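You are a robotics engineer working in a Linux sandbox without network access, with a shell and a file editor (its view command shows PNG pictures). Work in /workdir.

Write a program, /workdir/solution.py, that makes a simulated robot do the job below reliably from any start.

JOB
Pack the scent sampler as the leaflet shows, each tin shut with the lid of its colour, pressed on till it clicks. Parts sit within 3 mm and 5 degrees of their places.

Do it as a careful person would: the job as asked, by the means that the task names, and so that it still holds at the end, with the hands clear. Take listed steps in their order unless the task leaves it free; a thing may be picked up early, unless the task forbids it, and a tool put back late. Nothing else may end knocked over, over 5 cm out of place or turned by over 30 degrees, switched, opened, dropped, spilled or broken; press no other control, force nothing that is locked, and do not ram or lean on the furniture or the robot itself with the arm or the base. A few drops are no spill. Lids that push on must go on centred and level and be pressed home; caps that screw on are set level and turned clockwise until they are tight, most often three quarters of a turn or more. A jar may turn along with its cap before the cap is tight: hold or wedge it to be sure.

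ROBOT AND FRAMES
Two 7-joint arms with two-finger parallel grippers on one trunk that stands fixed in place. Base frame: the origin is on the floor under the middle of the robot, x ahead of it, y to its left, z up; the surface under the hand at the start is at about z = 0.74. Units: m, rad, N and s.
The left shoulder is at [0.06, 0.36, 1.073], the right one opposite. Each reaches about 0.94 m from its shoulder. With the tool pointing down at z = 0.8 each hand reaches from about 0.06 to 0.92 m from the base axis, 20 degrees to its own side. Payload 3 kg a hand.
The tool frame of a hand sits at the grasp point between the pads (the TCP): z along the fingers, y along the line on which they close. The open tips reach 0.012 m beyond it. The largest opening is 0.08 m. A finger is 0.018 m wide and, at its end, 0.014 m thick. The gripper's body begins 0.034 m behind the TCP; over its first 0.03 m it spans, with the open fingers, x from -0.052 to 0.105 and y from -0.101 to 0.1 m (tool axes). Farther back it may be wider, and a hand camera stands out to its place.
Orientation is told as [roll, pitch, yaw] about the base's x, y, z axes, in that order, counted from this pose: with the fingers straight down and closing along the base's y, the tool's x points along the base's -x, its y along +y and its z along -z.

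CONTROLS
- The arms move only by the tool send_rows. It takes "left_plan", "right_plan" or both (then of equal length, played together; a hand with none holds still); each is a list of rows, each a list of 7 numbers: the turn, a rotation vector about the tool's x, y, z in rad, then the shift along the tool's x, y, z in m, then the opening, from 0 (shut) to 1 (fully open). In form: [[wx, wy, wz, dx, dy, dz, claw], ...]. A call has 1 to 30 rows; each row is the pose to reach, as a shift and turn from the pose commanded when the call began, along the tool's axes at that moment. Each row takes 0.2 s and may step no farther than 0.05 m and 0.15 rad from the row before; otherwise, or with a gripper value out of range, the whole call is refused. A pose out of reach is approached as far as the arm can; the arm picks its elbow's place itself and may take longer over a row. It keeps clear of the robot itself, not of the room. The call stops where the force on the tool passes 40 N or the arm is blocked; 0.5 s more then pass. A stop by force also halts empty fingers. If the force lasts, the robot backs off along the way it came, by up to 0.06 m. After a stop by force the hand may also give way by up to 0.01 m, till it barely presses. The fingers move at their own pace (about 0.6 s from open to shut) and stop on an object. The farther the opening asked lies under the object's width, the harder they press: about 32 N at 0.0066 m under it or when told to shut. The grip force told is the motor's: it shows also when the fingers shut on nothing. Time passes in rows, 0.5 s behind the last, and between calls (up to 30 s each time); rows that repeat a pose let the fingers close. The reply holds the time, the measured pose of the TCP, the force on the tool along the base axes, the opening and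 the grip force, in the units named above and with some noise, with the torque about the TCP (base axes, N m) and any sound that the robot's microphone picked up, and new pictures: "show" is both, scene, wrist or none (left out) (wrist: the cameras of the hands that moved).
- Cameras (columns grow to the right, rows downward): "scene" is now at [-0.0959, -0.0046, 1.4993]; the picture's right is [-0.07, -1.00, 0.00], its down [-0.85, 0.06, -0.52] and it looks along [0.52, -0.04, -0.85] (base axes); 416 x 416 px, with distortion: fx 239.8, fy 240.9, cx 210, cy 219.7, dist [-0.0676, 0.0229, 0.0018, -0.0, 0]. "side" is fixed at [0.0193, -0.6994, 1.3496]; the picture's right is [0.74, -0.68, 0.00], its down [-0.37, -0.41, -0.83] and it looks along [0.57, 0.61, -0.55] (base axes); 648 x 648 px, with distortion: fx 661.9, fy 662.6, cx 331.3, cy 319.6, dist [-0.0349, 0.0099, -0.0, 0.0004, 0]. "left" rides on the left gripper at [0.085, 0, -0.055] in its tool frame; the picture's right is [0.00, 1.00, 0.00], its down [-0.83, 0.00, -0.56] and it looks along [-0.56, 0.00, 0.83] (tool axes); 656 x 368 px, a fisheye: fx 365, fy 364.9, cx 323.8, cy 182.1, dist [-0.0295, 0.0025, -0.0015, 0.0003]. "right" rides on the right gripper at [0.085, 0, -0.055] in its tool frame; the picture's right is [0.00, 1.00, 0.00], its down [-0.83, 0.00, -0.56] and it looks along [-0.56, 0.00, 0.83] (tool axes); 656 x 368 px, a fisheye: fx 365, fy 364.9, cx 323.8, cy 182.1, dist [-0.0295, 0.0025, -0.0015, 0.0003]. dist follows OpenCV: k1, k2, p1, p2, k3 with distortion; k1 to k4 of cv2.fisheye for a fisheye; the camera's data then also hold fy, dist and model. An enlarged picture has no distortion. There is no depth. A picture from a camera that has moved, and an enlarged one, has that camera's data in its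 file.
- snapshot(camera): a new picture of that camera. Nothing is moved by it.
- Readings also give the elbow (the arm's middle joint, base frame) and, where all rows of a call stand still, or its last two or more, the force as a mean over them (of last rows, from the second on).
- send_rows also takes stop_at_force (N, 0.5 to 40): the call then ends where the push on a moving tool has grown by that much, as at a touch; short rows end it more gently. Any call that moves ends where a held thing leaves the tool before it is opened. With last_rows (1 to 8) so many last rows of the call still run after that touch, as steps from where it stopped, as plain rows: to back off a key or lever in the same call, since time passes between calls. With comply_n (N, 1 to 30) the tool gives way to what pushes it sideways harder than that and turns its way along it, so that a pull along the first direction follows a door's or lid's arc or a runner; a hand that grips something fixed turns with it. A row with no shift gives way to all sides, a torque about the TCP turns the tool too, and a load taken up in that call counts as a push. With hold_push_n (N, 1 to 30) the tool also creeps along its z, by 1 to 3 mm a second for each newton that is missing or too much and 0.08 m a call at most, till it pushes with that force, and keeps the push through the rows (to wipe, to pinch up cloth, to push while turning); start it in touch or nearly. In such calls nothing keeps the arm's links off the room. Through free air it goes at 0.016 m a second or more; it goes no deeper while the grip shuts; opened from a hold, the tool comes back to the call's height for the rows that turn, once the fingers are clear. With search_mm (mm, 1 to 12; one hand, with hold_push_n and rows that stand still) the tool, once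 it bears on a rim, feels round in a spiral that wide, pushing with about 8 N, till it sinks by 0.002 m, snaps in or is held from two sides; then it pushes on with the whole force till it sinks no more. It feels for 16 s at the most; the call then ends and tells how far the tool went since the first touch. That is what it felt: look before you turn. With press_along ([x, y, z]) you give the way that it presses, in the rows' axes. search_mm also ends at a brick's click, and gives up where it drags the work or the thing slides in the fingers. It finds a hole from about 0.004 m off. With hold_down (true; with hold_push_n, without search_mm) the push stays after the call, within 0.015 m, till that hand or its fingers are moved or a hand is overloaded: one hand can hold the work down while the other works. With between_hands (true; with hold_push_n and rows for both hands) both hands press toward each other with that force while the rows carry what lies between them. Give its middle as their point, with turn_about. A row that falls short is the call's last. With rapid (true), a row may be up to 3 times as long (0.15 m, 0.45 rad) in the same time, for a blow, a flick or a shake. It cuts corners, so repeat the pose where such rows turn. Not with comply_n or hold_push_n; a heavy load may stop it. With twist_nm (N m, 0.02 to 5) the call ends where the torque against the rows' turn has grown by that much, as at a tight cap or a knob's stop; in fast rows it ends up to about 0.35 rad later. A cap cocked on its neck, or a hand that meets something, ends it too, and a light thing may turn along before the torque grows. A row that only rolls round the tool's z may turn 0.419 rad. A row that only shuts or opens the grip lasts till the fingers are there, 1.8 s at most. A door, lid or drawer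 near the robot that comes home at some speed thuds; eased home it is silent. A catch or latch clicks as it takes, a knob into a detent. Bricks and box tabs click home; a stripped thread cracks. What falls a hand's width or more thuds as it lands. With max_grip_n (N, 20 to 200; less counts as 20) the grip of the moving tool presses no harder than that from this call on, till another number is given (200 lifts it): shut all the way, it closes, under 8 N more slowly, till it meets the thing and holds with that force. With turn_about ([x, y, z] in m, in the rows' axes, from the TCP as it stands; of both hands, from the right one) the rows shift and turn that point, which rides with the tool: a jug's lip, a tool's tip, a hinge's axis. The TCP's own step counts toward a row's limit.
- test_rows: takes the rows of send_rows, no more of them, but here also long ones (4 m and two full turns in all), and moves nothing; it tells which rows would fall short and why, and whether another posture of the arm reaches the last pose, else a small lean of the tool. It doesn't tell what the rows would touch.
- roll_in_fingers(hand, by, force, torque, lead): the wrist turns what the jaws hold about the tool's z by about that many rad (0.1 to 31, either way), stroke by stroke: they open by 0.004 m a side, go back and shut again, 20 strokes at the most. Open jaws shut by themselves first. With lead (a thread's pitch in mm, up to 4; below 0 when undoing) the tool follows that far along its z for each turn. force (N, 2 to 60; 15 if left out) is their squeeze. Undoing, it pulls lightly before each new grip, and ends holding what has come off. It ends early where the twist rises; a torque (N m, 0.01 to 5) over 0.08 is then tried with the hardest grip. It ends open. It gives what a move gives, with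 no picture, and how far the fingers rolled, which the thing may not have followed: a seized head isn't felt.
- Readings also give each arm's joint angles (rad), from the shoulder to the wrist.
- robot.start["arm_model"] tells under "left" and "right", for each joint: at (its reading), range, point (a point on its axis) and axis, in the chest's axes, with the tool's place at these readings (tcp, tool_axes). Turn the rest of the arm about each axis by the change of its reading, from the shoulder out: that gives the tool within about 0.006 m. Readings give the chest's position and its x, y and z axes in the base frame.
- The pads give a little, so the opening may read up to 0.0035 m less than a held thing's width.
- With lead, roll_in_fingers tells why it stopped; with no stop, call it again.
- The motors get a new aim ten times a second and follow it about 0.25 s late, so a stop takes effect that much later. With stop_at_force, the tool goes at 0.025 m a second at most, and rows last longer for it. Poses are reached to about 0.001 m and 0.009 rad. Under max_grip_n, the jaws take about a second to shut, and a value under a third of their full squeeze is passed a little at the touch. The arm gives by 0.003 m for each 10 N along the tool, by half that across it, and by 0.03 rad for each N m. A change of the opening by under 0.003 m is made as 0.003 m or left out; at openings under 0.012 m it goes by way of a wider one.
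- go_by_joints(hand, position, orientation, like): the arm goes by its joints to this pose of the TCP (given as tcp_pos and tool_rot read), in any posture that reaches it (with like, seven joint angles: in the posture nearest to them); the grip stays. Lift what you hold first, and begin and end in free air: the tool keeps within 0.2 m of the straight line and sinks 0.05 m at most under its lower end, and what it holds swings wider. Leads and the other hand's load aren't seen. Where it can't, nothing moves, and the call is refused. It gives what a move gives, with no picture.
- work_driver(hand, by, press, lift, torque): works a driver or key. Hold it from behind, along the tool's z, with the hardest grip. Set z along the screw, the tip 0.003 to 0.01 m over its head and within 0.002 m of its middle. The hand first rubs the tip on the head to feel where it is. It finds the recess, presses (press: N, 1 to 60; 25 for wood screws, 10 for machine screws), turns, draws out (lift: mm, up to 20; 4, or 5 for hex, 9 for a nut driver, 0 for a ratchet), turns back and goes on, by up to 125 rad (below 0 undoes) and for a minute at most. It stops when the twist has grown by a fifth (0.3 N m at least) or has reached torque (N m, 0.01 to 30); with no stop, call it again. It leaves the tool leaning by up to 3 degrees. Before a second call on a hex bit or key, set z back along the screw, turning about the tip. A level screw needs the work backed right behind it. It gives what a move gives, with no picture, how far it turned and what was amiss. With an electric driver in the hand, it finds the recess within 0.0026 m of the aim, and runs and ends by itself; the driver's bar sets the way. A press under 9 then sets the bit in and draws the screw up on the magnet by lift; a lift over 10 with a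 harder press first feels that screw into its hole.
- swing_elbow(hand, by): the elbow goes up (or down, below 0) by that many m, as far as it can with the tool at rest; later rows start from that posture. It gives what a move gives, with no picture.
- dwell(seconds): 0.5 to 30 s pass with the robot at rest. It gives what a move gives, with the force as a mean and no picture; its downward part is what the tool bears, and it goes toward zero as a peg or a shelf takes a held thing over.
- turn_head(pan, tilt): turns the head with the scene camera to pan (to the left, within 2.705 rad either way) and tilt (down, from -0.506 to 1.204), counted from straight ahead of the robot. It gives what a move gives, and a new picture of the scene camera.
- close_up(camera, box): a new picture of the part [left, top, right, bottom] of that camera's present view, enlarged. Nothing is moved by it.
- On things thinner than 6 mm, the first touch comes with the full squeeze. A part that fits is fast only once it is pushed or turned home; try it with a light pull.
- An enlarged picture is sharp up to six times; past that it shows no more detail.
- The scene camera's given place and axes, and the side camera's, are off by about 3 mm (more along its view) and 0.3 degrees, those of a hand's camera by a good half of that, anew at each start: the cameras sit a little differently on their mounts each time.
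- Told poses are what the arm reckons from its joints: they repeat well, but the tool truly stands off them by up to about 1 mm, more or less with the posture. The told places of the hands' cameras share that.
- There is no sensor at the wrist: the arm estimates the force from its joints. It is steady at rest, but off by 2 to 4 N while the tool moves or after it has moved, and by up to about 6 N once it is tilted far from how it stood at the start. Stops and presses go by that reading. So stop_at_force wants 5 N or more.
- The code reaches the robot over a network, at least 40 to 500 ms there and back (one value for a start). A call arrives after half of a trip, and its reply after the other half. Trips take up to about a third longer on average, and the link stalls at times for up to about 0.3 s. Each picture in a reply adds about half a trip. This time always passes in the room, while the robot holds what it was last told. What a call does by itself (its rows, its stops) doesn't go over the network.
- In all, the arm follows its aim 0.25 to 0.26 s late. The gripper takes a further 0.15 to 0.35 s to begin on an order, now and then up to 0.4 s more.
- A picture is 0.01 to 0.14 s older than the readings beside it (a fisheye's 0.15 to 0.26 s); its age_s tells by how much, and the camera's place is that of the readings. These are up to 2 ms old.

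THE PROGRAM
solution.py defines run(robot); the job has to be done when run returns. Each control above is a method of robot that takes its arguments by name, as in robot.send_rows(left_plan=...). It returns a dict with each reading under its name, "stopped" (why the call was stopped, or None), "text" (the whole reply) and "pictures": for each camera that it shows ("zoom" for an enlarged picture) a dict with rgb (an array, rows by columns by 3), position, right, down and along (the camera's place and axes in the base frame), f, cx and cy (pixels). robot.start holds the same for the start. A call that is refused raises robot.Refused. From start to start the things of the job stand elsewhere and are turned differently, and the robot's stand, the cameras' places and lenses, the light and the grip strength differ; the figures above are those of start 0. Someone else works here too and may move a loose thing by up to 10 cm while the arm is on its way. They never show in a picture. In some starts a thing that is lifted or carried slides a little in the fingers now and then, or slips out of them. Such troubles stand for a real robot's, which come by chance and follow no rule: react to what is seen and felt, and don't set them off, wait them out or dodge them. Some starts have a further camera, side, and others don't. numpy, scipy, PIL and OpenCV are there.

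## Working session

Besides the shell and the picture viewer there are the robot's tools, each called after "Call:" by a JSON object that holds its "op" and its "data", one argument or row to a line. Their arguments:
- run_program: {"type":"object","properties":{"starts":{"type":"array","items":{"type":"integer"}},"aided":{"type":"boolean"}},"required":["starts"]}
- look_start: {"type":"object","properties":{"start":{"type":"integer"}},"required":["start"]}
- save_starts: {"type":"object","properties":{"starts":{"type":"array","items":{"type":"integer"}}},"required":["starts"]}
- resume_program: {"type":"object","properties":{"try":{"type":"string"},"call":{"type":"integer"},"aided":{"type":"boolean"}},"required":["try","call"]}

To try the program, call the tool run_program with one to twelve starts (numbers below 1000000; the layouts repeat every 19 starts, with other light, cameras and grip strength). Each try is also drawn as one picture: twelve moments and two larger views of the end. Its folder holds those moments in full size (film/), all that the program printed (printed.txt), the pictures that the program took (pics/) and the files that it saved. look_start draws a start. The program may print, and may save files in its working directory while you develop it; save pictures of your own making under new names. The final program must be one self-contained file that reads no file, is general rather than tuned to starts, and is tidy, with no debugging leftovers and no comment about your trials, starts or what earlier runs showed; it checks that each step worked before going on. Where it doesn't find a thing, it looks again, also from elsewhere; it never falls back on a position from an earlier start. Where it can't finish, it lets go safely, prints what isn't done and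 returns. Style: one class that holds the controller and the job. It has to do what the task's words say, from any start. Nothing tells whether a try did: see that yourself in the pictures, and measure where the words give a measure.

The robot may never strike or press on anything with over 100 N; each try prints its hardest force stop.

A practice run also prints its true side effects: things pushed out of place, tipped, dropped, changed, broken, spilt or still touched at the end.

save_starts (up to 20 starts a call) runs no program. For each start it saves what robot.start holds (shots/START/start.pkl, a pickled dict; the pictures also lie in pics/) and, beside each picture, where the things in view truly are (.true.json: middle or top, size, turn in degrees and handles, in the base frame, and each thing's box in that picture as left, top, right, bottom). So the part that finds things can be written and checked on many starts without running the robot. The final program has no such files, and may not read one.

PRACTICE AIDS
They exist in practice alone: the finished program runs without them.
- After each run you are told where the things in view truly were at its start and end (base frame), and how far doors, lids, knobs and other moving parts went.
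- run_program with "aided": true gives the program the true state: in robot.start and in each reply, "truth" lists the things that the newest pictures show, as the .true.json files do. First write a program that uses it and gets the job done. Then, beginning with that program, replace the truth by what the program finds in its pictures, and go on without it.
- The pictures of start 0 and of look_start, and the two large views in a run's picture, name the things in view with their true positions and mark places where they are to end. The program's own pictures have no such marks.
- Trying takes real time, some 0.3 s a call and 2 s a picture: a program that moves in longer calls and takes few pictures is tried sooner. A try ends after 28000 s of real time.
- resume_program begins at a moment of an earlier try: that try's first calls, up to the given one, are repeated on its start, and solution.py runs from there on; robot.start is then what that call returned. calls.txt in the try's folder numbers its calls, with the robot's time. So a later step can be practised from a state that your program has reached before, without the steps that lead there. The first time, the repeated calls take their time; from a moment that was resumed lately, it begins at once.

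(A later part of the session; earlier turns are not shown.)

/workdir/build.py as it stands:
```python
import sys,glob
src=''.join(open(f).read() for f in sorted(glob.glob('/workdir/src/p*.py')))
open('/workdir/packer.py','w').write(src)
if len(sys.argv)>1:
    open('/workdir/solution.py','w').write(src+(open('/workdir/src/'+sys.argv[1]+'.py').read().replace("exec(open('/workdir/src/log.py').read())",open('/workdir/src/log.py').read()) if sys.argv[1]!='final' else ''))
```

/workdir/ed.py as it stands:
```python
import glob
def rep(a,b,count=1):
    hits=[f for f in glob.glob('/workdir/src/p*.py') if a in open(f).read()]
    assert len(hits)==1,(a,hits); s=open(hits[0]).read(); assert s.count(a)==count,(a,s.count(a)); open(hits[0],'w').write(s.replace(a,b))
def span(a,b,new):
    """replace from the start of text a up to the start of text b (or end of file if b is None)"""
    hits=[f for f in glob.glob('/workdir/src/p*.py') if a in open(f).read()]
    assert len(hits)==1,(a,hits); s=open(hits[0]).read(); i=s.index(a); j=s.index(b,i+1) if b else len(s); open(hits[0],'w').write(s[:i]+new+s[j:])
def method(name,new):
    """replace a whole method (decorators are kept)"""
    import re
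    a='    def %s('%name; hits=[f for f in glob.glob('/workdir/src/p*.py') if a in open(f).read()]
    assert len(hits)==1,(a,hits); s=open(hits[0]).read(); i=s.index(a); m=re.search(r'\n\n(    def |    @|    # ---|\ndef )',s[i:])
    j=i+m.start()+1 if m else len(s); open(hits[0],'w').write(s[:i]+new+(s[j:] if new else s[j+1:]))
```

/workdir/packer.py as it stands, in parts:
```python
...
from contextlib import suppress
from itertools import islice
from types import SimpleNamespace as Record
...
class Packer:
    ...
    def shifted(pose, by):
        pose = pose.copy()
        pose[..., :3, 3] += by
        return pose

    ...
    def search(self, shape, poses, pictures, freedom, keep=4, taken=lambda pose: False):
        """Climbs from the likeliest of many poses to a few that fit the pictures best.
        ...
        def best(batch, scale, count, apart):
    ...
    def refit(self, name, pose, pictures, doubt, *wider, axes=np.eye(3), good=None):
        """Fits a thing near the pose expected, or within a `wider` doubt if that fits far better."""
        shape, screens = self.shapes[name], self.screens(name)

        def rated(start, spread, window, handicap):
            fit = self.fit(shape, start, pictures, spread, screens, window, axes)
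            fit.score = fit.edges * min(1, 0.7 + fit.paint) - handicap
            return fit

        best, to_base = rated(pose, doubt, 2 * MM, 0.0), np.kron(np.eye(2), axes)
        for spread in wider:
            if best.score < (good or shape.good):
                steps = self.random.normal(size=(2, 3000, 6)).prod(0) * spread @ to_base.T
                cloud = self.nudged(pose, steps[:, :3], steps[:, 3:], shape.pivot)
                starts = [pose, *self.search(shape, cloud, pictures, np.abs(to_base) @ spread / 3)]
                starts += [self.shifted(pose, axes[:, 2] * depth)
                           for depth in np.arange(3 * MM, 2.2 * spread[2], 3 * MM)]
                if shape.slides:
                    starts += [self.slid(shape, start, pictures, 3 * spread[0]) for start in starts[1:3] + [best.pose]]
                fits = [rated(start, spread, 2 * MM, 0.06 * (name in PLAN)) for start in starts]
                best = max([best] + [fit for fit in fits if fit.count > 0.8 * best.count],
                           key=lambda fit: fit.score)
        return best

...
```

View /workdir/v/a.png

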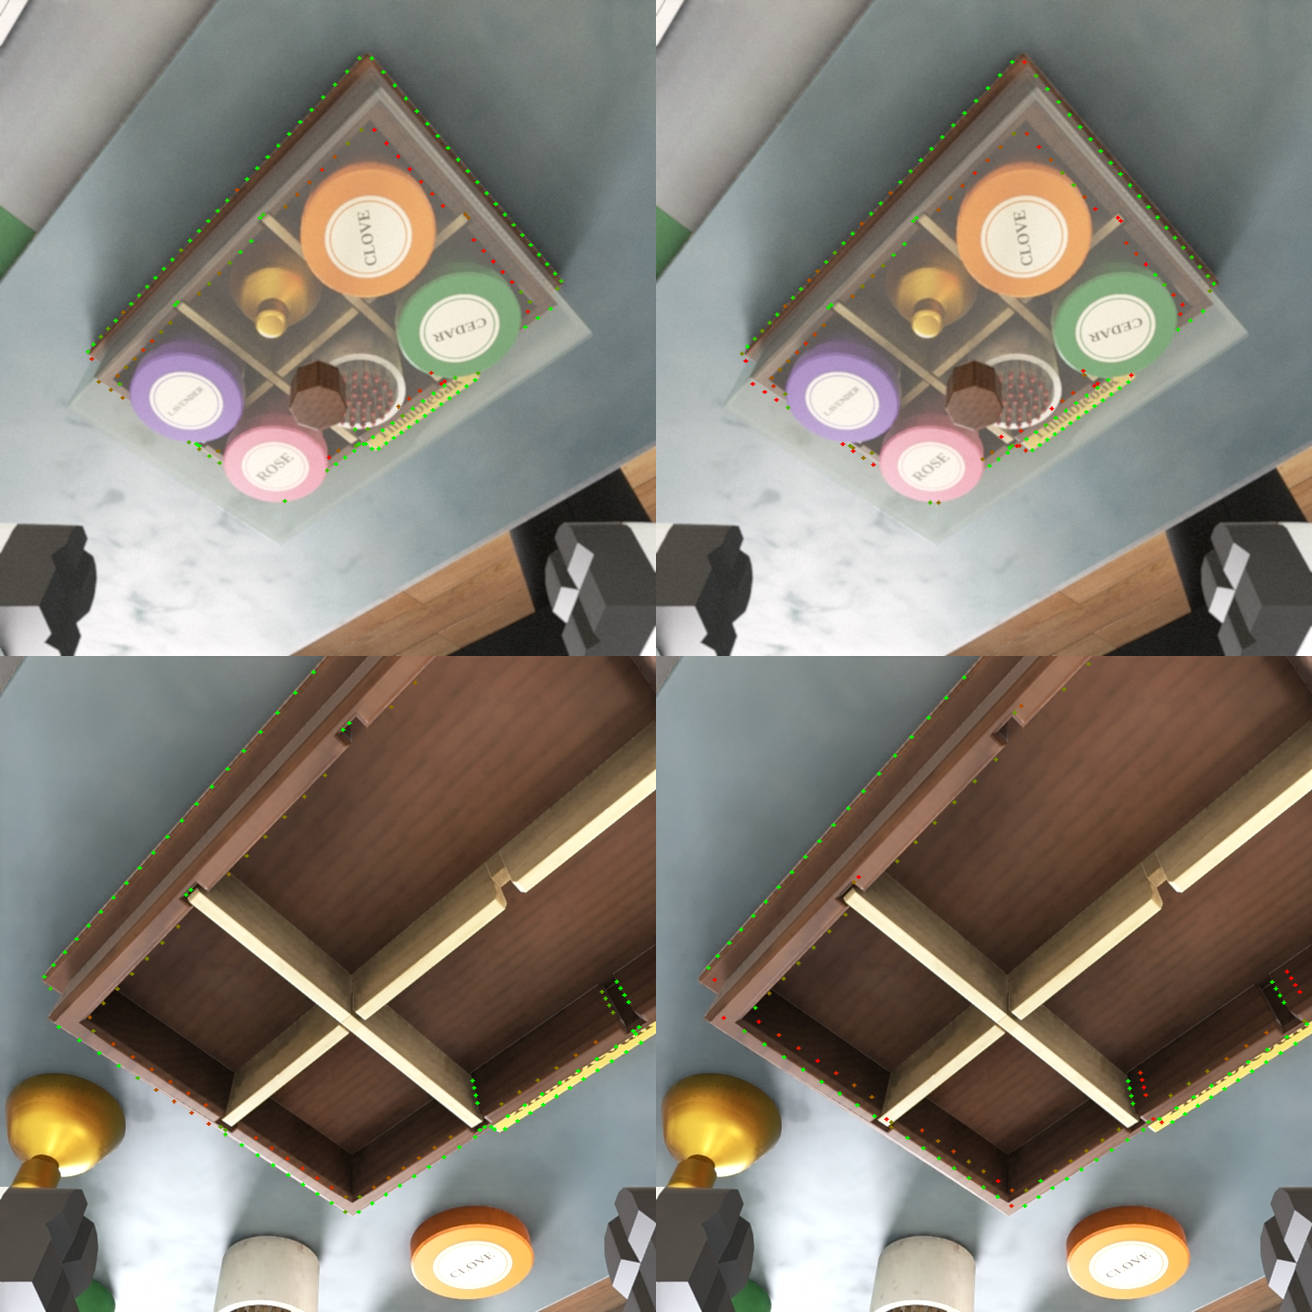

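```bash
cd /workdir && cat > e29.py <<'EOF'
from ed import *
rep('''                starts = [pose, *self.search(shape, cloud, pictures, np.abs(to_base) @ spread / 3)]
''','''                starts = list(self.search(shape, cloud, pictures, np.abs(to_base) @ spread / 3))
                starts += [self.shifted(pose, axes[:, :2] @ (spread[:2] * step))
                           for step in product((0, -0.8, 0.8), repeat=2)]
''')
rep('for start in starts[1:3] + [best.pose]]','for start in starts[:2] + [best.pose]]')
rep('from itertools import islice','from itertools import islice, product')
EOF
python e29.py && python build.py log && python -c "import solution" && echo ok
```

```text
ok
```

Call:
{"op": "run_program", "data": {
  "starts": [51,52,53,54,55,56],
  "aided": true
}}

```text
start 51: the program ran to its end; ended at 2089 s after 785 calls; force stops 0; side effects: none; picture: runs/025_start51/film.png
truly, at the start (base frame, m): sampler case middle [0.592, -0.177, 0.767], turned 72.0 degrees; long divider middle [0.492, -0.404, 0.769], turned -91.0 degrees; short divider middle [0.412, -0.404, 0.769], turned -91.0 degrees; short divider middle [0.452, -0.404, 0.769], turned -91.0 degrees; pink tin middle [0.572, 0.204, 0.77], turned -72.0 degrees; green tin middle [0.542, 0.125, 0.77], turned -91.0 degrees; orange tin middle [0.713, 0.212, 0.767], turned 85.0 degrees; purple tin middle [0.632, 0.124, 0.77], turned -91.0 degrees; match pot middle [0.528, -0.001, 0.772], turned -1.0 degrees; snuffer bell middle [0.652, 0.054, 0.772], turned 105.0 degrees; case cover middle [0.66, -0.465, 0.787], turned -167.0 degrees; pink lid middle [0.437, 0.046, 0.757], turned -91.0 degrees; green lid middle [0.438, 0.216, 0.757], turned -91.0 degrees;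 orange lid middle [0.412, -0.029, 0.757], turned -16.0 degrees; purple lid middle [0.437, 0.131, 0.757], turned -91.0 degrees; divider stand middle [0.452, -0.404, 0.758], turned -91.0 degrees
truly, at the end (base frame, m): sampler case middle [0.593, -0.177, 0.767], turned 72.0 degrees; long divider middle [0.585, -0.174, 0.771], turned -108.0 degrees; short divider middle [0.594, -0.147, 0.771], turned -18.0 degrees; short divider middle [0.577, -0.202, 0.771], turned 162.0 degrees; pink tin middle [0.572, 0.204, 0.77], turned -72.0 degrees; green tin middle [0.542, 0.125, 0.77], turned -91.0 degrees; orange tin middle [0.63, -0.025, 0.77], turned 6.0 degrees; purple tin middle [0.54, -0.221, 0.778], turned 72.0 degrees; match pot middle [0.528, -0.001, 0.772], turned -1.0 degrees; snuffer bell middle [0.652, 0.054, 0.772], turned 105.0 degrees; case cover middle [0.66, -0.465, 0.787], turned -167.0 degrees; pink lid middle [0.437, 0.046, 0.757], turned -91.0 degrees; green lid middle [0.438, 0.216, 0.757], turned -91.0 degrees; orange lid middle [0.412, -0.029, 0.757], turned -16.0 degrees; purple lid middle [0.437, 0.131, 0.757], turned -91.0 degrees; divider stand middle [0.453, -0.404, 0.758], turned -91.0 degrees

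start 52: the program ran to its end; ended at 991 s after 472 calls; force stops 0; side effects: none; picture: runs/025_start52/film.png
truly, at the start (base frame, m): sampler case middle [0.715, 0.008, 0.767], turned -90.0 degrees; long divider middle [0.643, -0.262, 0.769], turned -90.0 degrees; short divider middle [0.563, -0.262, 0.769], turned -90.0 degrees; short divider middle [0.603, -0.262, 0.769], turned -90.0 degrees; pink tin middle [0.616, 0.371, 0.77], turned 46.0 degrees; green tin middle [0.688, 0.268, 0.77], turned -90.0 degrees; orange tin middle [0.814, 0.356, 0.77], turned -3.0 degrees; purple tin middle [0.778, 0.268, 0.77], turned -90.0 degrees; match pot middle [0.844, 0.285, 0.772], turned -90.0 degrees; snuffer bell middle [0.825, 0.15, 0.772], turned -79.0 degrees; case cover middle [0.762, -0.23, 0.787], turned -96.0 degrees; pink lid middle [0.542, 0.189, 0.757], turned 45.0 degrees; green lid middle [0.62, 0.199, 0.757], turned 88.0 degrees; orange lid middle [0.583, 0.103, 0.757], turned -90.0 degrees; purple lid middle [0.723, 0.177, 0.757], turned -58.0 degrees; divider stand middle [0.603, -0.262, 0.758], turned -90.0 degrees
truly, at the end (base frame, m): sampler case middle [0.715, 0.008, 0.767], turned -90.0 degrees; long divider middle [0.723, 0.008, 0.771], turned -90.0 degrees; short divider middle [0.723, -0.021, 0.771], turned 180.0 degrees; short divider middle [0.723, 0.036, 0.771], turned 180.0 degrees; pink tin middle [0.693, 0.066, 0.778], turned -90.0 degrees; green tin middle [0.693, -0.05, 0.778], turned -90.0 degrees; orange tin middle [0.752, -0.05, 0.778], turned -90.0 degrees; purple tin middle [0.752, 0.065, 0.778], turned -90.0 degrees; match pot middle [0.694, 0.008, 0.78], turned -106.0 degrees; snuffer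 bell middle [0.751, 0.008, 0.78], turned -79.0 degrees; case cover middle [0.722, 0.007, 0.795], turned -90.0 degrees; pink lid middle [0.693, 0.066, 0.794], turned 45.0 degrees; green lid middle [0.693, -0.05, 0.794], turned 90.0 degrees; orange lid middle [0.752, -0.05, 0.794], turned -90.0 degrees; purple lid middle [0.752, 0.065, 0.794], turned -56.0 degrees

start 53: the program ran to its end; ended at 1193 s after 515 calls; force stops 0; side effects: none; picture: runs/025_start53/film.png
truly, at the start (base frame, m): sampler case middle [0.599, -0.129, 0.767], turned 172.0 degrees; long divider middle [0.593, -0.362, 0.769], turned -90.0 degrees; short divider middle [0.513, -0.362, 0.769], turned -90.0 degrees; short divider middle [0.553, -0.362, 0.769], turned -90.0 degrees; pink tin middle [0.648, 0.261, 0.77], turned 1.0 degrees; green tin middle [0.638, 0.168, 0.77], turned -90.0 degrees; orange tin middle [0.728, 0.253, 0.77], turned -90.0 degrees; purple tin middle [0.813, 0.268, 0.765], turned 74.0 degrees; match pot middle [0.605, 0.094, 0.772], turned 77.0 degrees; snuffer bell middle [0.687, 0.101, 0.772], turned -177.0 degrees; case cover middle [0.729, -0.439, 0.787], turned 83.0 degrees; pink lid middle [0.533, 0.088, 0.757], turned -90.0 degrees; green lid middle [0.553, 0.258, 0.757], turned 94.0 degrees; orange lid middle [0.542, 0.015, 0.757], turned -69.0 degrees; purple lid middle [0.506, 0.181, 0.757], turned 179.0 degrees; divider stand middle [0.553, -0.362, 0.758], turned -90.0 degrees
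truly, at the end (base frame, m): sampler case middle [0.6, -0.13, 0.767], turned 172.0 degrees; long divider middle [0.598, -0.138, 0.771], turned -8.0 degrees; short divider middle [0.57, -0.134, 0.771], turned -98.0 degrees; short divider middle [0.627, -0.143, 0.771], turned -99.0 degrees; pink tin middle [0.66, -0.117, 0.778], turned 172.0 degrees; green tin middle [0.545, -0.1, 0.778], turned 171.0 degrees; orange tin middle [0.537, -0.159, 0.778], turned 172.0 degrees; purple tin middle [0.651, -0.175, 0.778], turned 171.0 degrees; match pot middle [0.602, -0.109, 0.78], turned 79.0 degrees; snuffer bell middle [0.593, -0.166, 0.78], turned 173.0 degrees; case cover middle [0.599, -0.137, 0.795], turned 172.0 degrees; pink lid middle [0.66, -0.117, 0.794], turned -98.0 degrees; green lid middle [0.545, -0.1, 0.794], turned 86.0 degrees; orange lid middle [0.537, -0.159, 0.794], turned -63.0 degrees; purple lid middle [0.651, -0.175, 0.794], turned 178.0 degrees; divider stand middle [0.551, -0.361, 0.758], turned -90.0 degrees

start 54: the program ran to its end; ended at 1264 s after 509 calls; force stops 0; side effects: none; picture: runs/025_start54/film.png
truly, at the start (base frame, m): sampler case middle [0.618, -0.135, 0.767], turned -94.0 degrees; long divider middle [0.493, -0.362, 0.769], turned -90.0 degrees; short divider middle [0.413, -0.362, 0.769], turned -90.0 degrees; short divider middle [0.453, -0.362, 0.769], turned -90.0 degrees; pink tin middle [0.568, 0.256, 0.77], turned -58.0 degrees; green tin middle [0.515, 0.16, 0.77], turned 168.0 degrees; orange tin middle [0.675, 0.258, 0.77], turned 173.0 degrees; purple tin middle [0.628, 0.168, 0.77], turned -90.0 degrees; match pot middle [0.538, 0.078, 0.772], turned -90.0 degrees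; snuffer bell middle [0.615, 0.076, 0.772], turned -99.0 degrees; case cover middle [0.639, -0.427, 0.787], turned 74.0 degrees; pink lid middle [0.464, 0.083, 0.757], turned 74.0 degrees; green lid middle [0.396, 0.248, 0.757], turned 17.0 degrees; orange lid middle [0.433, 0.003, 0.757], turned -90.0 degrees; purple lid middle [0.39, 0.165, 0.757], turned -107.0 degrees; sampler board middle [0.533, -0.092, 0.746], turned -90.0 degrees
truly, at the end (base frame, m): sampler case middle [0.618, -0.136, 0.767], turned -94.0 degrees; long divider middle [0.626, -0.137, 0.771], turned -94.0 degrees; short divider middle [0.624, -0.166, 0.771], turned -4.0 degrees; short divider middle [0.629, -0.108, 0.771], turned -4.0 degrees; pink tin middle [0.601, -0.078, 0.778], turned -94.0 degrees; green tin middle [0.592, -0.193, 0.778], turned -93.0 degrees; orange tin middle [0.652, -0.197, 0.778], turned -94.0 degrees; purple tin middle [0.659, -0.082, 0.778], turned -94.0 degrees; match pot middle [0.598, -0.136, 0.78], turned -91.0 degrees; snuffer bell middle [0.655, -0.14, 0.78], turned -103.0 degrees; case cover middle [0.626, -0.138, 0.795], turned 86.0 degrees; pink lid middle [0.601, -0.078, 0.794], turned 72.0 degrees; green lid middle [0.592, -0.193, 0.794], turned 12.0 degrees; orange lid middle [0.652, -0.197, 0.794], turned -95.0 degrees; purple lid middle [0.659, -0.082, 0.794], turned -112.0 degrees; divider stand middle [0.452, -0.362, 0.758], turned -90.0 degrees

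start 55: the program ran to its end; ended at 1134 s after 546 calls; force stops 0; side effects: none; picture: runs/025_start55/film.png
truly, at the start (base frame, m): sampler case middle [0.665, -0.092, 0.767], turned -90.0 degrees; long divider middle [0.593, -0.362, 0.769], turned -90.0 degrees; short divider middle [0.513, -0.362, 0.769], turned -90.0 degrees; short divider middle [0.553, -0.362, 0.769], turned -90.0 degrees; pink tin middle [0.638, 0.253, 0.77], turned -90.0 degrees; green tin middle [0.613, 0.111, 0.77], turned 155.0 degrees; orange tin middle [0.813, 0.264, 0.765], turned 143.0 degrees; purple tin middle [0.816, 0.169, 0.765], turned 48.0 degrees; match pot middle [0.707, 0.135, 0.772], turned -171.0 degrees; snuffer bell middle [0.768, 0.061, 0.772], turned 19.0 degrees; case cover middle [0.708, -0.372, 0.787], turned -90.0 degrees; pink lid middle [0.499, 0.096, 0.757], turned -104.0 degrees; green lid middle [0.533, 0.258, 0.757], turned -90.0 degrees; orange lid middle [0.533, 0.003, 0.757], turned -90.0 degrees; purple lid middle [0.533, 0.173, 0.757], turned -90.0 degrees; divider stand middle [0.553, -0.362, 0.758], turned -90.0 degrees
truly, at the end (base frame, m): sampler case middle [0.665, -0.092, 0.767], turned -90.0 degrees; long divider middle [0.673, -0.092, 0.771], turned -90.0 degrees; short divider middle [0.674, -0.063, 0.771], turned 0.0 degrees; short divider middle [0.673, -0.121, 0.771], turned 0.0 degrees; pink tin middle [0.643, -0.033, 0.778], turned -90.0 degrees; green tin middle [0.645, -0.15, 0.778], turned -89.0 degrees; orange tin middle [0.701, -0.151, 0.778], turned -90.0 degrees; purple tin middle [0.702, -0.033, 0.778], turned -90.0 degrees; match pot middle [0.644, -0.092, 0.78], turned -171.0 degrees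; snuffer bell middle [0.701, -0.092, 0.78], turned 18.0 degrees; case cover middle [0.674, -0.092, 0.795], turned -90.0 degrees; pink lid middle [0.643, -0.033, 0.794], turned -107.0 degrees; green lid middle [0.645, -0.15, 0.794], turned -91.0 degrees; orange lid middle [0.701, -0.151, 0.794], turned -89.0 degrees; purple lid middle [0.702, -0.033, 0.794], turned -90.0 degrees; divider stand middle [0.551, -0.362, 0.758], turned -91.0 degrees

start 56: the program ran to its end; ended at 1122 s after 532 calls; force stops 0; side effects: none; picture: runs/025_start56/film.png
truly, at the start (base frame, m): sampler case middle [0.742, -0.037, 0.767], turned -103.0 degrees; long divider middle [0.643, -0.262, 0.769], turned -90.0 degrees; short divider middle [0.563, -0.262, 0.769], turned -90.0 degrees; short divider middle [0.603, -0.262, 0.769], turned -90.0 degrees; pink tin middle [0.655, 0.372, 0.77], turned -4.0 degrees; green tin middle [0.683, 0.285, 0.77], turned -2.0 degrees; orange tin middle [0.825, 0.329, 0.77], turned -26.0 degrees; purple tin middle [0.801, 0.249, 0.77], turned -81.0 degrees; match pot middle [0.714, 0.208, 0.772], turned -104.0 degrees; snuffer bell middle [0.818, 0.155, 0.772], turned 36.0 degrees; case cover middle [0.758, -0.272, 0.787], turned -90.0 degrees; pink lid middle [0.583, 0.188, 0.757], turned -90.0 degrees; green lid middle [0.583, 0.358, 0.757], turned -90.0 degrees; orange lid middle [0.549, 0.106, 0.757], turned 143.0 degrees; purple lid middle [0.583, 0.273, 0.757], turned -90.0 degrees; divider stand middle [0.603, -0.262, 0.758], turned -90.0 degrees
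truly, at the end (base frame, m): sampler case middle [0.743, -0.038, 0.767], turned -103.0 degrees; long divider middle [0.75, -0.04, 0.771], turned -103.0 degrees; short divider middle [0.743, -0.069, 0.771], turned 167.0 degrees; short divider middle [0.757, -0.012, 0.771], turned 167.0 degrees; pink tin middle [0.734, 0.022, 0.778], turned -105.0 degrees; green tin middle [0.709, -0.09, 0.778], turned -103.0 degrees; orange tin middle [0.764, -0.103, 0.778], turned -103.0 degrees; purple tin middle [0.79, 0.009, 0.778], turned -103.0 degrees; match pot middle [0.721, -0.034, 0.78], turned -116.0 degrees; snuffer bell middle [0.779, -0.048, 0.78], turned 37.0 degrees; case cover middle [0.75, -0.04, 0.795], turned -103.0 degrees; pink lid middle [0.734, 0.022, 0.794], turned -90.0 degrees; green lid middle [0.709, -0.09, 0.794], turned -90.0 degrees; orange lid middle [0.764, -0.103, 0.794], turned 144.0 degrees; purple lid middle [0.79, 0.009, 0.794], turned -88.0 degrees
```

```bash
cd /workdir && python sm.py '025*'; n=$(grep -n "install orange tin" runs/025_start51/log.txt | cut -d: -f1); tail -n +$n runs/025_start51/log.txt | grep -v "swing\|call " | cut -c1-170 | head -70
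```

```text
025_start51 | 11 lod R 20 17 18 15 14 16 [56 the long divider does not go into its place] 3 R 3 | 99 fid R-stage -3 L -0 | 156 sed R 26 3 3 [199 the second short divider does not go into its place] 3 R 1 | 247 put R 2 | 278 ort look_round@287 L>-stage -0 R-stage 0 R-stage -0 R-stage -0 R-stage 0 R-stage -0 R-stage -0 R-stage 0 R-stage -0 R-stage 1 R-stage 0 R-stage 0 R-stage 0 R-stage 0 !!782 'the orange tin could not be put in its place') [782 Stopped: the orange tin could not be put in its place. Not d] work t 2089 cpu 326
025_start52 | 11 lod R -0 | 42 fid R 0 | 75 sed R -0 | 108 put L -0 | 137 ort L -0 | 167 grt L -0 | 198 pit L -0 | 224 pul L 1 snap | 263 orl R 1 snap | 303 grl L 1 snap | 344 pil L 1 snap | 382 map L 0 | 409 snb L -0 | 442 coc R -0 work t 990 cpu 180
025_start53 | 11 lod R -0 | 47 fid R 0 | 77 sed R 1 | 109 put L-stage 0 R -0 | 158 ort L 0 | 187 grt L 0 | 213 pit L 0 | 244 pul L [254 the fingers met something beside the purple lid] L 1 snap | 296 orl R 1 snap | 333 grl L 1 snap | 373 pil L 1 snap NOT[2.2 0. 5. ] centre_tin@412 | 426 map L -0 | 452 snb L 0 | 485 coc R -0 work t 1193 cpu 199
025_start54 | 11 lod R -0 | 42 fid R 0 | 76 sed R 19 19 22 0 | 122 put R -0 | 147 ort L 1 | 178 grt R -0 | 208 pit L -0 | 236 pul L 1 snap | 275 orl R 1 snap | 316 grl L 1 NOT[6.1 0. 5.1] R 0 snap | 382 pil R 2 snap | 420 map R -1 | 446 snb R 0 | 479 coc R 0 work t 1263 cpu 191
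025_start55 <pu.71 t19/t20> | 22 lod R -0 | 53 fid R -0 | 87 sed R SHORT@107 0 | 122 put L-stage 1 L 0 | 171 ort L-stage 0 R -0 | 218 grt R 0 | 246 pit L 0 | 273 pul L 1 snap | 311 orl R 0 snap | 351 grl L 0 snap | 391 pil L 1 snap | 429 map L -0 | 455 snb L -0 NOT[2.5 0. 8.3] | 488 orl NOT[2.1 0. 4. ] | 497 pil NOT[2.1 0. 4. ] centre_tin@503 | 517 coc R 0 work t 1134 cpu 194
025_start56 | 11 lod R 0 | 41 fid R -0 | 74 sed R 19 22 -0 | 111 put L 1 | 142 ort L 1 | 173 grt L 0 | 202 pit L 2 | 228 pul L 1 snap | 268 orl R 1 snap NOT[2.1 0. 2.3] centre_tin@306 | 320 grl L 1 snap NOT[2.5 0. 4.7] centre_tin@361 NOT[ 2.9 0. 14.5] centre_tin@377 NOT[ 2.8 0. 17.2] centre_tin@391 | 405 pil L 1 snap | 445 map L 0 | 471 snb L 0 | 504 coc R 0 work t 1122 cpu 195
278 install orange tin
281  seek orange tin s0.46 [776.9 181.1 770. ] y-1.2 t0.0 |err [-14.1  -4.9  12. ] y-88 t0
287  refit orange tin e0.23 p0.05 n72 [724.3 213.3 767.7] y-0.5 t30.9 |err [-66.7  27.3   9.7] y-88 t0
287  refit orange tin e0.30 p0.08 n70 [725.9 200.5 767.4] y-0.5 t31.0 |err [-65.1  14.5   9.4] y-88 t0
287  refit orange tin e0.28 p0.39 n137 [722.8 198.  767.4] y1.8 t29.7 |err [-68.2  12.    9.4] y-85 t0
287  refit orange tin e0.23 p0.39 n160 [714.9 213.  771.1] y2.7 t13.9 |err [-76.1  27.   13.1] y-84 t0
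287  measure orange tin False
287  look_round orange tin
292   seek orange tin s0.50 [789.2 185.8 760.3] y-0.5 t170.6 |err [-1.8 -0.2  2.3] y-87 t0
299  refit orange tin e0.80 p0.42 n44 [789.6 186.8 760.8] y161.6 t170.6 |err [-1.4  0.8  2.8] y75 t0
299  refit orange tin e0.57 p0.47 n39 [791.1 186.5 760. ] y161.6 t170.6 |err [0.1 0.5 2. ] y75 t0
299  refit orange tin e0.81 p0.46 n84 [791.5 186.1 759.7] y161.6 t178.8 |err [0.5 0.1 1.7] y75 t0
299  refit orange tin e0.80 p0.47 n84 [791.6 186.1 759.7] y161.6 t178.7 |err [0.6 0.1 1.7] y75 t0
299  measure orange tin True
299  route left> final=False cost -1.4 pick [791.1 186.2 779.2] lean 1 yaw -22 drop [630.  -25.  789.5] lean 0 yaw 30 room 7.9 20.7
302  refit orange tin e0.89 p0.47 n44 [791.3 186.2 759.1] y172.6 t178.7 |err [0.3 0.2 1.1] y86 t0
304  close_on gap 46.2
305  hand_over right
310   refit orange tin e0.83 p0.62 n32 [469.6  -0.1 999.3] y173.6 t107.2 |err [-0.4  0.9  0.3] y92 t73
313   refit orange tin e0.69 p0.18 n75 [470.2   0.2 999.1] y173.0 t107.5 |err [0.2 1.2 0.1] y91 t73
315   refit orange tin e0.70 p0.19 n75 [470.1   0.4 999.1] y172.8 t107.9 |err [0.1 0.4 0.1] y91 t73
317   close_on gap 46.9
323  refit orange tin e0.75 p0.22 n78 [631.  -24.2 811.2] y-74.9 t5.1 |err [ 0.  -0.2  0.2] y-83 t177
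325  set_down short by -0.3 off [0.2 0.1] turn [0.1 0.2 0. ]
333  refit orange tin e0.69 p0.20 n80 [630.5 -24.8 770. ] y-75.0 t0.0 |err [ 0.5  0.2 -0. ] y-83 t180
333  refit orange tin e0.70 p0.17 n80 [631.2 -24.  770. ] y-75.0 t0.0 |err [ 1.2  1.  -0. ] y-83 t180
333  refit orange tin e0.71 p0.19 n160 [630.8 -24.4 770. ] y-75.0 t0.0 |err [ 0.8  0.6 -0. ] y-83 t180
333  measure orange tin True
333  refit orange tin e0.69 p0.20 n80 [630.8 -24.4 770. ] y-75.0 t0.0 |err [ 0.8  0.6 -0. ] y-83 t180
333  refit orange tin e0.70 p0.17 n80 [630.8 -24.4 770. ] y-75.0 t0.0 |err [ 0.8  0.6 -0. ] y-83 t180
337  refit orange tin e0.69 p0.22 n80 [629.6 -23.9 770. ] y-75.0 t0.0 |err [-0.4  1.1 -0. ] y-83 t180
337  refit orange tin e0.69 p0.22 n80 [629.6 -23.9 770. ] y-75.0 t0.0 |err [-0.4  1.1 -0. ] y-83 t180
341  refit orange tin e0.67 p0.19 n80 [630.6 -23.1 770. ] y-75.0 t0.0 |err [ 0.6  1.9 -0. ] y-83 t180
341  refit orange tin e0.67 p0.19 n80 [630.7 -23.1 770. ] y-75.0 t0.0 |err [ 0.7  1.9 -0. ] y-83 t180
344  refit orange tin e0.62 p0.19 n80 [630.9 -25.7 770.1] y-75.0 t0.0 |err [ 0.9 -0.7  0.1] y-83 t180
344  refit orange tin e0.62 p0.19 n80 [630.9 -25.8 770.1] y-75.0 t0.0 |err [ 0.9 -0.8  0.1] y-83 t180
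347  refit orange tin e0.68 p0.23 n80 [629.9 -24.3 770. ] y-75.0 t0.0 |err [-0.1  0.7  0. ] y-83 t180
347  refit orange tin e0.68 p0.23 n80 [629.9 -24.3 770.1] y-75.0 t0.0 |err [-0.1  0.7  0.1] y-83 t180
350  refit orange tin e0.68 p0.50 n80 [631.2 -23.8 769.9] y-75.0 t0.0 |err [ 1.2  1.2 -0.1] y-83 t180
350  refit orange tin e0.68 p0.50 n80 [631.3 -23.9 769.9] y-75.0 t0.0 |err [ 1.3  1.1 -0.1] y-83 t180
350  read_label False [631.3 -23.9 770. ] y-75.0 t0.0 |err [ 1.3  1.1 -0. ] y-83 t180
350  route right final=False cost 2.8 pick [631.3 -23.9 789.5] lean 0 yaw 30 drop [630.  -25.  789.5] lean 0 yaw 30 room 22.2 20.7
353  refit orange tin e0.68 p0.20 n80 [630.4 -24.9 770.1] y-75.0 t0.0 |err [0.4 0.1 0.1] y-83 t180
355  close_on gap 46.7
358  refit orange tin e0.71 p0.22 n78 [630.2 -25.  809.9] y-75.0 t0.1 |err [ 1.2 -0.  -0.1] y-83 t180
360  set_down short by 0.1 off [-0.3  0.2] turn [-0.1 -0.1 -0. ]
368  refit orange tin e0.69 p0.20 n80 [630.1 -24.7 769.9] y-75.0 t0.0 |err [ 1.1 -0.7 -0.1] y-83 t180
368  refit orange tin e0.70 p0.17 n80 [631.2 -23.8 769.9] y-75.0 t0.0 |err [ 2.2  0.2 -0.1] y-83 t180
368  refit orange tin e0.71 p0.19 n160 [630.6 -24.2 769.9] y-75.0 t0.0 |err [ 1.6 -0.2 -0.1] y-83 t180
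368  measure orange tin True
368  refit orange tin e0.69 p0.20 n80 [630.6 -24.2 769.9] y-75.0 t0.0 |err [ 1.6 -0.2 -0.1] y-83 t180
368  refit orange tin e0.70 p0.17 n80 [630.6 -24.2 769.9] y-75.0 t0.0 |err [ 1.6 -0.2 -0.1] y-83 t180
372  refit orange tin e0.69 p0.22 n79 [629.4 -23.6 769.9] y-75.0 t0.0 |err [ 0.4  0.4 -0.1] y-83 t180
372  refit orange tin e0.69 p0.22 n79 [629.4 -23.6 769.9] y-75.0 t0.0 |err [ 0.4  0.4 -0.1] y-83 t180
376  refit orange tin e0.67 p0.20 n80 [630.6 -23.2 770.1] y-75.0 t0.0 |err [1.6 0.8 0.1] y-83 t180
376  refit orange tin e0.67 p0.20 n80 [630.6 -23.1 770.1] y-75.0 t0.0 |err [1.6 0.9 0.1] y-83 t180
379  refit orange tin e0.61 p0.19 n80 [630.5 -25.1 770.1] y-75.0 t0.0 |err [ 1.5 -1.1  0.1] y-83 t180
379  refit orange tin e0.62 p0.19 n80 [630.5 -25.2 770.2] y-75.0 t0.0 |err [ 1.5 -1.2  0.2] y-83 t180
382  refit orange tin e0.69 p0.23 n80 [629.3 -24.2 770.1] y-75.0 t0.0 |err [ 0.3 -0.2  0.1] y-83 t180
382  refit orange tin e0.69 p0.23 n80 [629.3 -24.2 770.1] y-75.0 t0.0 |err [ 0.3 -0.2  0.1] y-83 t180
385  refit orange tin e0.68 p0.57 n80 [631.1 -23.8 769.9] y-75.0 t0.0 |err [ 2.1  0.2 -0.1] y-83 t180
385  refit orange tin e0.68 p0.57 n80 [631.1 -23.8 769.9] y-75.0 t0.0 |err [ 2.1  0.2 -0.1] y-83 t180
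385  read_label False [631.1 -23.8 770. ] y-75.0 t0.0 |err [ 2.1  0.2 -0. ] y-83 t180
385  route right final=False cost 2.8 pick [631.1 -23.8 789.5] lean 0 yaw 30 drop [630.  -25.  789.5] lean 0 yaw 30 room 22.2 20.7
388  refit orange tin e0.68 p0.20 n80 [630.  -24.6 770. ] y-75.0 t0.0 |err [ 1.  -0.6  0. ] y-83 t180
390  close_on gap 46.7
393  refit orange tin e0.71 p0.22 n78 [629.9 -25.1 810.8] y-74.9 t0.1 |err [-0.1 -0.1  0.8] y-83 t180
395  set_down short by -0.1 off [ 0.4 -0. ] turn [0.1 0.1 0.1]
403  refit orange tin e0.69 p0.20 n80 [630.6 -24.6 770. ] y-75.0 t0.0 |err [ 0.6 -0.6  0. ] y-83 t180
403  refit orange tin e0.69 p0.17 n80 [631.7 -23.9 770. ] y-75.0 t0.0 |err [ 1.7  0.1 -0. ] y-83 t180
```

```bash
cd /workdir && awk '$1>=11 && $1<=100' runs/025_start51/log.txt | grep -v "swing\|call \|seek" | cut -c1-150; echo;  awk '$1>=156 && $1<=200' runs/025_start51/log.txt | grep -v "swing\|call \|seek" | cut -c1-150 | tail -22
```

```text
 11 install long divider
 17  refit long divider e0.91 p0.99 n157 [ 492.  -404.6  769.2] y89.4 t0.0 |err [ 0.  -0.6  0.2] y0 t0
 17  refit long divider e0.92 p0.99 n157 [ 493.4 -403.3  769.2] y89.4 t0.0 |err [1.4 0.7 0.2] y0 t0
 17  refit long divider e0.75 p0.99 n155 [ 494.  -404.4  766.3] y89.4 t0.0 |err [ 2.  -0.4 -2.7] y0 t0
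 17  refit long divider e0.64 p0.99 n149 [ 489.  -408.4  763.1] y89.4 t0.0 |err [-3.  -4.4 -5.9] y0 t0
 17  refit long divider e0.92 p0.99 n314 [ 492.7 -404.   769.2] y89.4 t0.0 |err [0.7 0.  0.2] y0 t0
 17  is_upside_down False [-1.8 -1.7  1.4  2.7  2.1 -0.5 -1.8]
 17  measure long divider True
 17  route right final=True cost 0.8 pick [ 492.5 -418.9  780. ] lean 0 yaw 89 drop [ 579.1 -188.6  782. ] lean 0 yaw 72 room 3.0 10.0
 20  refit long divider e0.94 p0.97 n114 [ 493.1 -404.8  769. ] y89.4 t0.0 |err [ 1.1 -0.8  0. ] y0 t0
 22  close_on gap 3.2
 26  refit case e0.74 p0.82 n326 [ 592.9 -177.4  767.8] y72.5 t0.0 |err [ 0.9 -0.4  0.8] y0 t0
 29  refit case e0.77 p0.79 n132 [ 592.3 -182.7  765.6] y72.4 t0.0 |err [ 0.3 -5.7 -1.4] y0 t0
 29  refit long divider e0.74 p0.89 n218 [ 584.9 -173.1  818. ] y72.5 t0.2 |err [1.9 0.9 1. ] y-0 t0
 29  is_upside_down False [ 0.1 -0.3 -0.3  0.3  0.8  0.2 -0.3]
 31  set_down short by 19.7 off [ 0.7 -0.4] turn [-0.5 -0.1  0. ]
 33  set_down short by 17.3 off [-0.3  0.2] turn [-0.5  0.  -0.1]
 35  set_down short by 17.5 off [-0.  -0.2] turn [-0.1 -0.1 -0. ]
 37  set_down short by 15.0 off [0.3 0.5] turn [-0.  -0.1 -0.1]
 41  refit case e0.73 p0.85 n328 [ 593.7 -177.7  766.8] y72.4 t0.5 |err [ 1.7 -0.7 -0.2] y0 t0
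 42  refit case e0.76 p0.80 n135 [ 592.3 -183.1  765.4] y72.4 t0.0 |err [ 0.3 -6.1 -1.6] y0 t0
 42  refit long divider e0.64 p0.89 n222 [ 586.4 -173.1  816.7] y72.2 t1.6 |err [ 2.4  3.9 -0.3] y0 t4
 42  is_upside_down False [-0.3 -0.2  0.   0.7  0.5 -0.2 -0.3]
 44  set_down short by 14.3 off [ 0.9 -0.3] turn [-0.  -0.3  0.2]
 48  refit case e0.73 p0.82 n332 [ 593.7 -177.7  766.8] y72.5 t0.0 |err [ 1.7 -0.7 -0.2] y0 t0
 49  refit case e0.76 p0.80 n132 [ 592.4 -183.1  765.4] y72.4 t0.0 |err [ 0.4 -6.1 -1.6] y0 t0
 49  refit long divider e0.82 p0.97 n213 [ 584.5 -176.8  815.1] y72.6 t7.6 |err [2.5 4.2 2.1] y-0 t8
 49  is_upside_down False [-0.1 -0.2  0.1  1.1  1.   0.  -0.3]
 52  refit case e0.74 p0.79 n341 [ 593.  -178.   767.5] y72.5 t0.0 |err [ 1.  -1.   0.5] y1 t0
 53  refit case e0.77 p0.81 n167 [ 593.7 -179.4  765.3] y72.4 t0.0 |err [ 1.7 -2.4 -1.7] y0 t0
 53  refit long divider e0.70 p0.89 n234 [ 584.9 -178.4  826.6] y72.1 t0.4 |err [1.9 1.6 1.6] y0 t1
 53  is_upside_down False [-0.2 -0.2  0.2  0.  -0.2 -0.2 -0.2]
 55  set_down short by 16.4 off [0.9 0.4] turn [-0.1 -0.1  0.1]
 56  PRINT Trying again: the long divider does not go into its place
 56  let_go 
 60   refit long divider e0.84 p0.96 n92 [ 477.9 -132.9  806.3] y59.5 t0.2 |err [0.9 0.1 4.3] y-1 t6
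 62   set_down short by 2.8 off [0.4 0.2] turn [ 0.1 -0.3  0.1]
 74  refit long divider e0.90 p0.99 n173 [ 479.1 -129.2  763.2] y59.6 t0.0 |err [0.1 0.8 0.2] y-0 t0
 74  refit long divider e0.91 p0.87 n173 [ 481.4 -129.2  763.3] y59.7 t0.0 |err [2.4 0.8 0.3] y-0 t0
 74  refit long divider e0.63 p0.99 n173 [ 476.  -127.1  768.9] y59.4 t0.0 |err [-3.   2.9  5.9] y-1 t0
 74  refit long divider e0.72 p0.88 n173 [ 485.2 -129.9  768.8] y59.7 t0.0 |err [6.2 0.1 5.8] y-0 t0
 74  refit long divider e0.91 p0.93 n346 [ 480.2 -129.2  763.2] y59.7 t0.0 |err [1.2 0.8 0.2] y-0 t0
 74  is_upside_down False [-1.2 -1.   3.1  3.9  3.3  0.4 -1.2]
 74  measure long divider True
 74  route right final=True cost 0.1 pick [ 472.6 -142.1  774. ] lean 0 yaw 60 drop [ 580.8 -189.9  782. ] lean 0 yaw 73 room 10.0 10.0
 77  refit long divider e0.94 p0.97 n114 [ 480.1 -130.1  763.2] y59.7 t0.1 |err [ 1.1 -0.1  0.2] y-0 t0
 79  close_on gap 3.2
 83  refit case e0.75 p0.84 n331 [ 593.  -176.3  766.7] y72.5 t0.0 |err [ 1.  -1.3 -0.3] y0 t0
 86  refit case e0.76 p0.72 n131 [ 591.8 -184.   764.3] y72.3 t0.0 |err [-0.2 -9.  -2.7] y0 t0
 86  refit long divider e0.65 p0.89 n204 [ 585.1 -177.1  818.5] y72.3 t0.1 |err [ 0.1 -1.1  2.5] y0 t0
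 86  is_upside_down False [-0.2 -0.2 -0.1 -0.3 -0.2 -0.   0.4]
 88  set_down short by 2.8 off [-0.4  0.6] turn [-0.  -0.1  0.4]
 99  refit case e0.67 p0.81 n200 [ 592.6 -175.7  766.4] y72.4 t0.0 |err [ 0.6 -0.7 -0.6] y0 t0
 99  refit case e0.74 p0.81 n200 [ 591.5 -174.8  767.5] y72.4 t0.0 |err [-0.5  0.2  0.5] y0 t0
 99  refit case e0.72 p0.94 n208 [ 593.7 -174.5  767.4] y72.4 t0.1 |err [1.7 0.5 0.4] y0 t0
 99  refit long divider e0.87 p0.91 n298 [ 584.9 -173.   771. ] y72.7 t0.0 |err [ 0.9 -1.   0. ] y-0 t0
 99  is_upside_down False [-1.2 -0.9  3.4  3.9  3.5  0.2 -1.2]
 99  measure long divider True
 99  is_in_place True [0.3 0.  5. ]
 99 install first short divider

166  is_upside_down False [0.9 0.9 0.9 0.9 0.9 0.9 0.9]
166  measure second short divider True
166  route right final=True cost 1.4 pick [ 415.  -419.3  780. ] lean 0 yaw -91 drop [ 608.6 -151.5  782. ] lean 0 yaw -18 room 3.0 3.2
172  refit second short divider e0.90 p0.97 n60 [ 413.3 -402.   768.9] y89.3 t0.0 |err [-0.7  2.  -0.1] y0 t0
174  close_on gap 3.1
179  refit case e0.73 p0.81 n216 [ 591.1 -176.1  767.3] y72.5 t0.1 |err [-0.9 -1.1  0.3] y1 t0
182  refit case e0.83 p0.77 n164 [ 593.2 -178.5  765.2] y72.4 t0.0 |err [ 1.2 -3.5 -1.8] y0 t0
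182  refit second short divider e0.72 p0.77 n162 [ 594.9 -148.3  816. ] y162.3 t1.9 |err [-1.1  0.7  4. ] y0 t4
182  is_upside_down False [-0.5 -0.5 -0.1  0.6 -0.  -0.7 -0.5]
184  set_down short by 26.1 off [-0.3 -0.3] turn [-0.1  0.1 -0.1]
188  refit case e0.74 p0.81 n221 [ 591.1 -175.8  767.3] y72.5 t0.0 |err [-0.9 -0.8  0.3] y-0 t0
189  refit case e0.81 p0.77 n164 [ 593.  -178.5  765.2] y72.5 t0.0 |err [ 1.  -3.5 -1.8] y-0 t0
189  refit second short divider e0.84 p0.93 n165 [ 592.2 -145.6  814.8] y162.4 t0.6 |err [-0.8  0.4  1.8] y0 t1
189  is_upside_down False [-0.5 -0.5 -0.2  0.5  0.2 -0.5 -0.4]
191  set_down short by 3.4 off [0.1 0.3] turn [-0.   0.3 -0.1]
195  refit case e0.76 p0.81 n210 [ 590.8 -176.4  767.3] y72.4 t0.0 |err [-1.2 -0.4  0.3] y0 t0
196  refit case e0.75 p0.77 n168 [ 592.8 -177.3  765.8] y72.5 t0.1 |err [ 0.8 -1.3 -1.2] y0 t0
196  refit second short divider e0.84 p0.89 n162 [ 591.9 -145.3  816.4] y162.2 t0.2 |err [-2.1  0.7  2.4] y0 t0
196  is_upside_down False [-0.5 -0.5 -0.2  0.5  0.3 -0.2 -0.3]
198  set_down short by 3.3 off [0.6 0.1] turn [-0.1  0.3 -0.1]
199  PRINT Trying again: the second short divider does not go into its place
199  let_go 
```

```bash
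cd /workdir && awk '$1>=335 && $1<=405' runs/025_start56/log.txt | grep -v "swing\|seek" | cut -c1-150
```

```text
338  refit green lid e0.89 p0.98 n54 [708.8 -87.5 863.2] y2.3 t0.5 |err [-0.2  0.5  0.2] y91 t1
338  refit case e0.64 p0.93 n195 [742.3 -38.2 766.7] y-102.7 t0.1 |err [-0.7 -0.2 -0.3] y0 t0
338  refit green tin e0.78 p0.95 n146 [708.4 -90.2 778. ] y-103.0 t0.0 |err [ 0.4 -0.2  0. ] y0 t0
340  set_down short by 1.0 off [ 0.  -0.6] turn [-0.3  0.2 -0. ]
348  refit case e0.76 p0.96 n77 [742.6 -38.  767.4] y-102.5 t0.2 |err [-0.4 -0.   0.4] y0 t0
348  refit case e0.77 p0.82 n78 [742.5 -37.8 767.7] y-102.5 t0.1 |err [-0.5  0.2  0.7] y0 t0
348  refit case e0.82 p0.98 n166 [742.8 -38.9 766.8] y-102.7 t0.2 |err [-0.2 -0.9 -0.2] y0 t0
348  refit green lid e0.92 p0.98 n132 [708.3 -90.6 795.6] y2.0 t0.0 |err [ 0.3  0.4 -0.4] y92 t0
348  measure green lid True
348  is_in_place True [0.7 0.  0. ]
348  press green lid
351   call  [708.6 -89.1 812.5] F[ 1.8  0.7 17.9] []
352   call  [708.2 -88.5 811.3] F[ 3.8  0.3 25.9] ['heard: snap']
361  refit case e0.78 p0.82 n82 [742.7 -37.8 767.1] y-102.6 t0.1 |err [-0.3  0.2  0.1] y0 t0
361  refit case e0.80 p0.82 n82 [742.6 -37.6 767.5] y-102.6 t0.1 |err [-0.4  0.4  0.5] y0 t0
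361  refit case e0.83 p0.98 n166 [742.4 -38.9 766.7] y-102.8 t0.2 |err [-0.6 -0.9 -0.3] y0 t0
361  refit green lid e0.93 p0.98 n132 [707.1 -89.9 794.6] y1.9 t0.0 |err [0.1 0.1 0.6] y92 t0
361  measure green lid True
361  is_in_place False [2.5 0.  4.7]
361  centre_tin green lid
366   refit green lid e0.93 p0.98 n64 [706.  -89.7 794.5] y1.9 t0.0 |err [-1.   0.3  0.5] y92 t0
368   close_on gap 52.0
377  refit case e0.79 p0.97 n122 [742.2 -36.9 767.2] y-102.9 t0.2 |err [-0.8  1.1  0.2] y0 t0
377  refit case e0.81 p0.97 n121 [742.  -37.  767.5] y-102.7 t0.3 |err [-1.   1.   0.5] y0 t0
377  refit case e0.70 p0.34 n93 [745.5 -37.6 768.1] y-102.8 t0.0 |err [2.5 0.4 1.1] y0 t0
377  refit green lid e0.72 p0.95 n132 [706.4 -90.2 797.9] y1.2 t3.1 |err [-2.6 -0.2  3.9] y91 t0
377  measure green lid True
377  is_in_place False [ 2.9  0.  14.5]
377  centre_tin green lid
380   refit green lid e0.78 p0.98 n64 [708.  -90.1 796.6] y1.2 t3.3 |err [-1.  -0.1  2.6] y91 t0
382   close_on gap 51.9
391  refit case e0.80 p0.97 n122 [742.  -37.1 767.9] y-102.7 t0.2 |err [-1.   0.9  0.9] y0 t0
391  refit case e0.78 p0.97 n122 [742.2 -37.1 767.6] y-102.8 t0.1 |err [-0.8  0.9  0.6] y0 t0
391  refit case e0.74 p0.40 n104 [740.1 -36.2 767.2] y-102.7 t0.0 |err [-2.9  1.8  0.2] y0 t0
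391  refit green lid e0.91 p0.95 n131 [711.3 -87.8 794.4] y1.2 t0.0 |err [-0.7  1.2  0.4] y91 t0
391  measure green lid True
391  is_in_place False [ 2.8  0.  17.2]
391  centre_tin green lid
394   refit green lid e0.92 p0.98 n64 [711.4 -87.9 794.3] y1.2 t0.0 |err [-0.6  1.1  0.3] y91 t0
396   close_on gap 52.0
405  refit case e0.77 p0.97 n121 [742.1 -37.  767.3] y-102.8 t0.1 |err [-0.9  1.   0.3] y0 t0
405  refit case e0.78 p0.97 n120 [741.7 -37.2 767.9] y-102.6 t0.5 |err [-1.3  0.8  0.9] y0 t0
405  refit case e0.74 p0.31 n103 [740.2 -36.5 767.5] y-102.8 t0.0 |err [-2.8  1.5  0.5] y0 t0
405  refit green lid e0.90 p0.95 n132 [708.4 -88.7 794.3] y0.7 t0.0 |err [-0.6  1.3  0.3] y91 t0
405  measure green lid True
405  is_in_place True [ 0.4  0.2 23.8]
405 install pink lid
```

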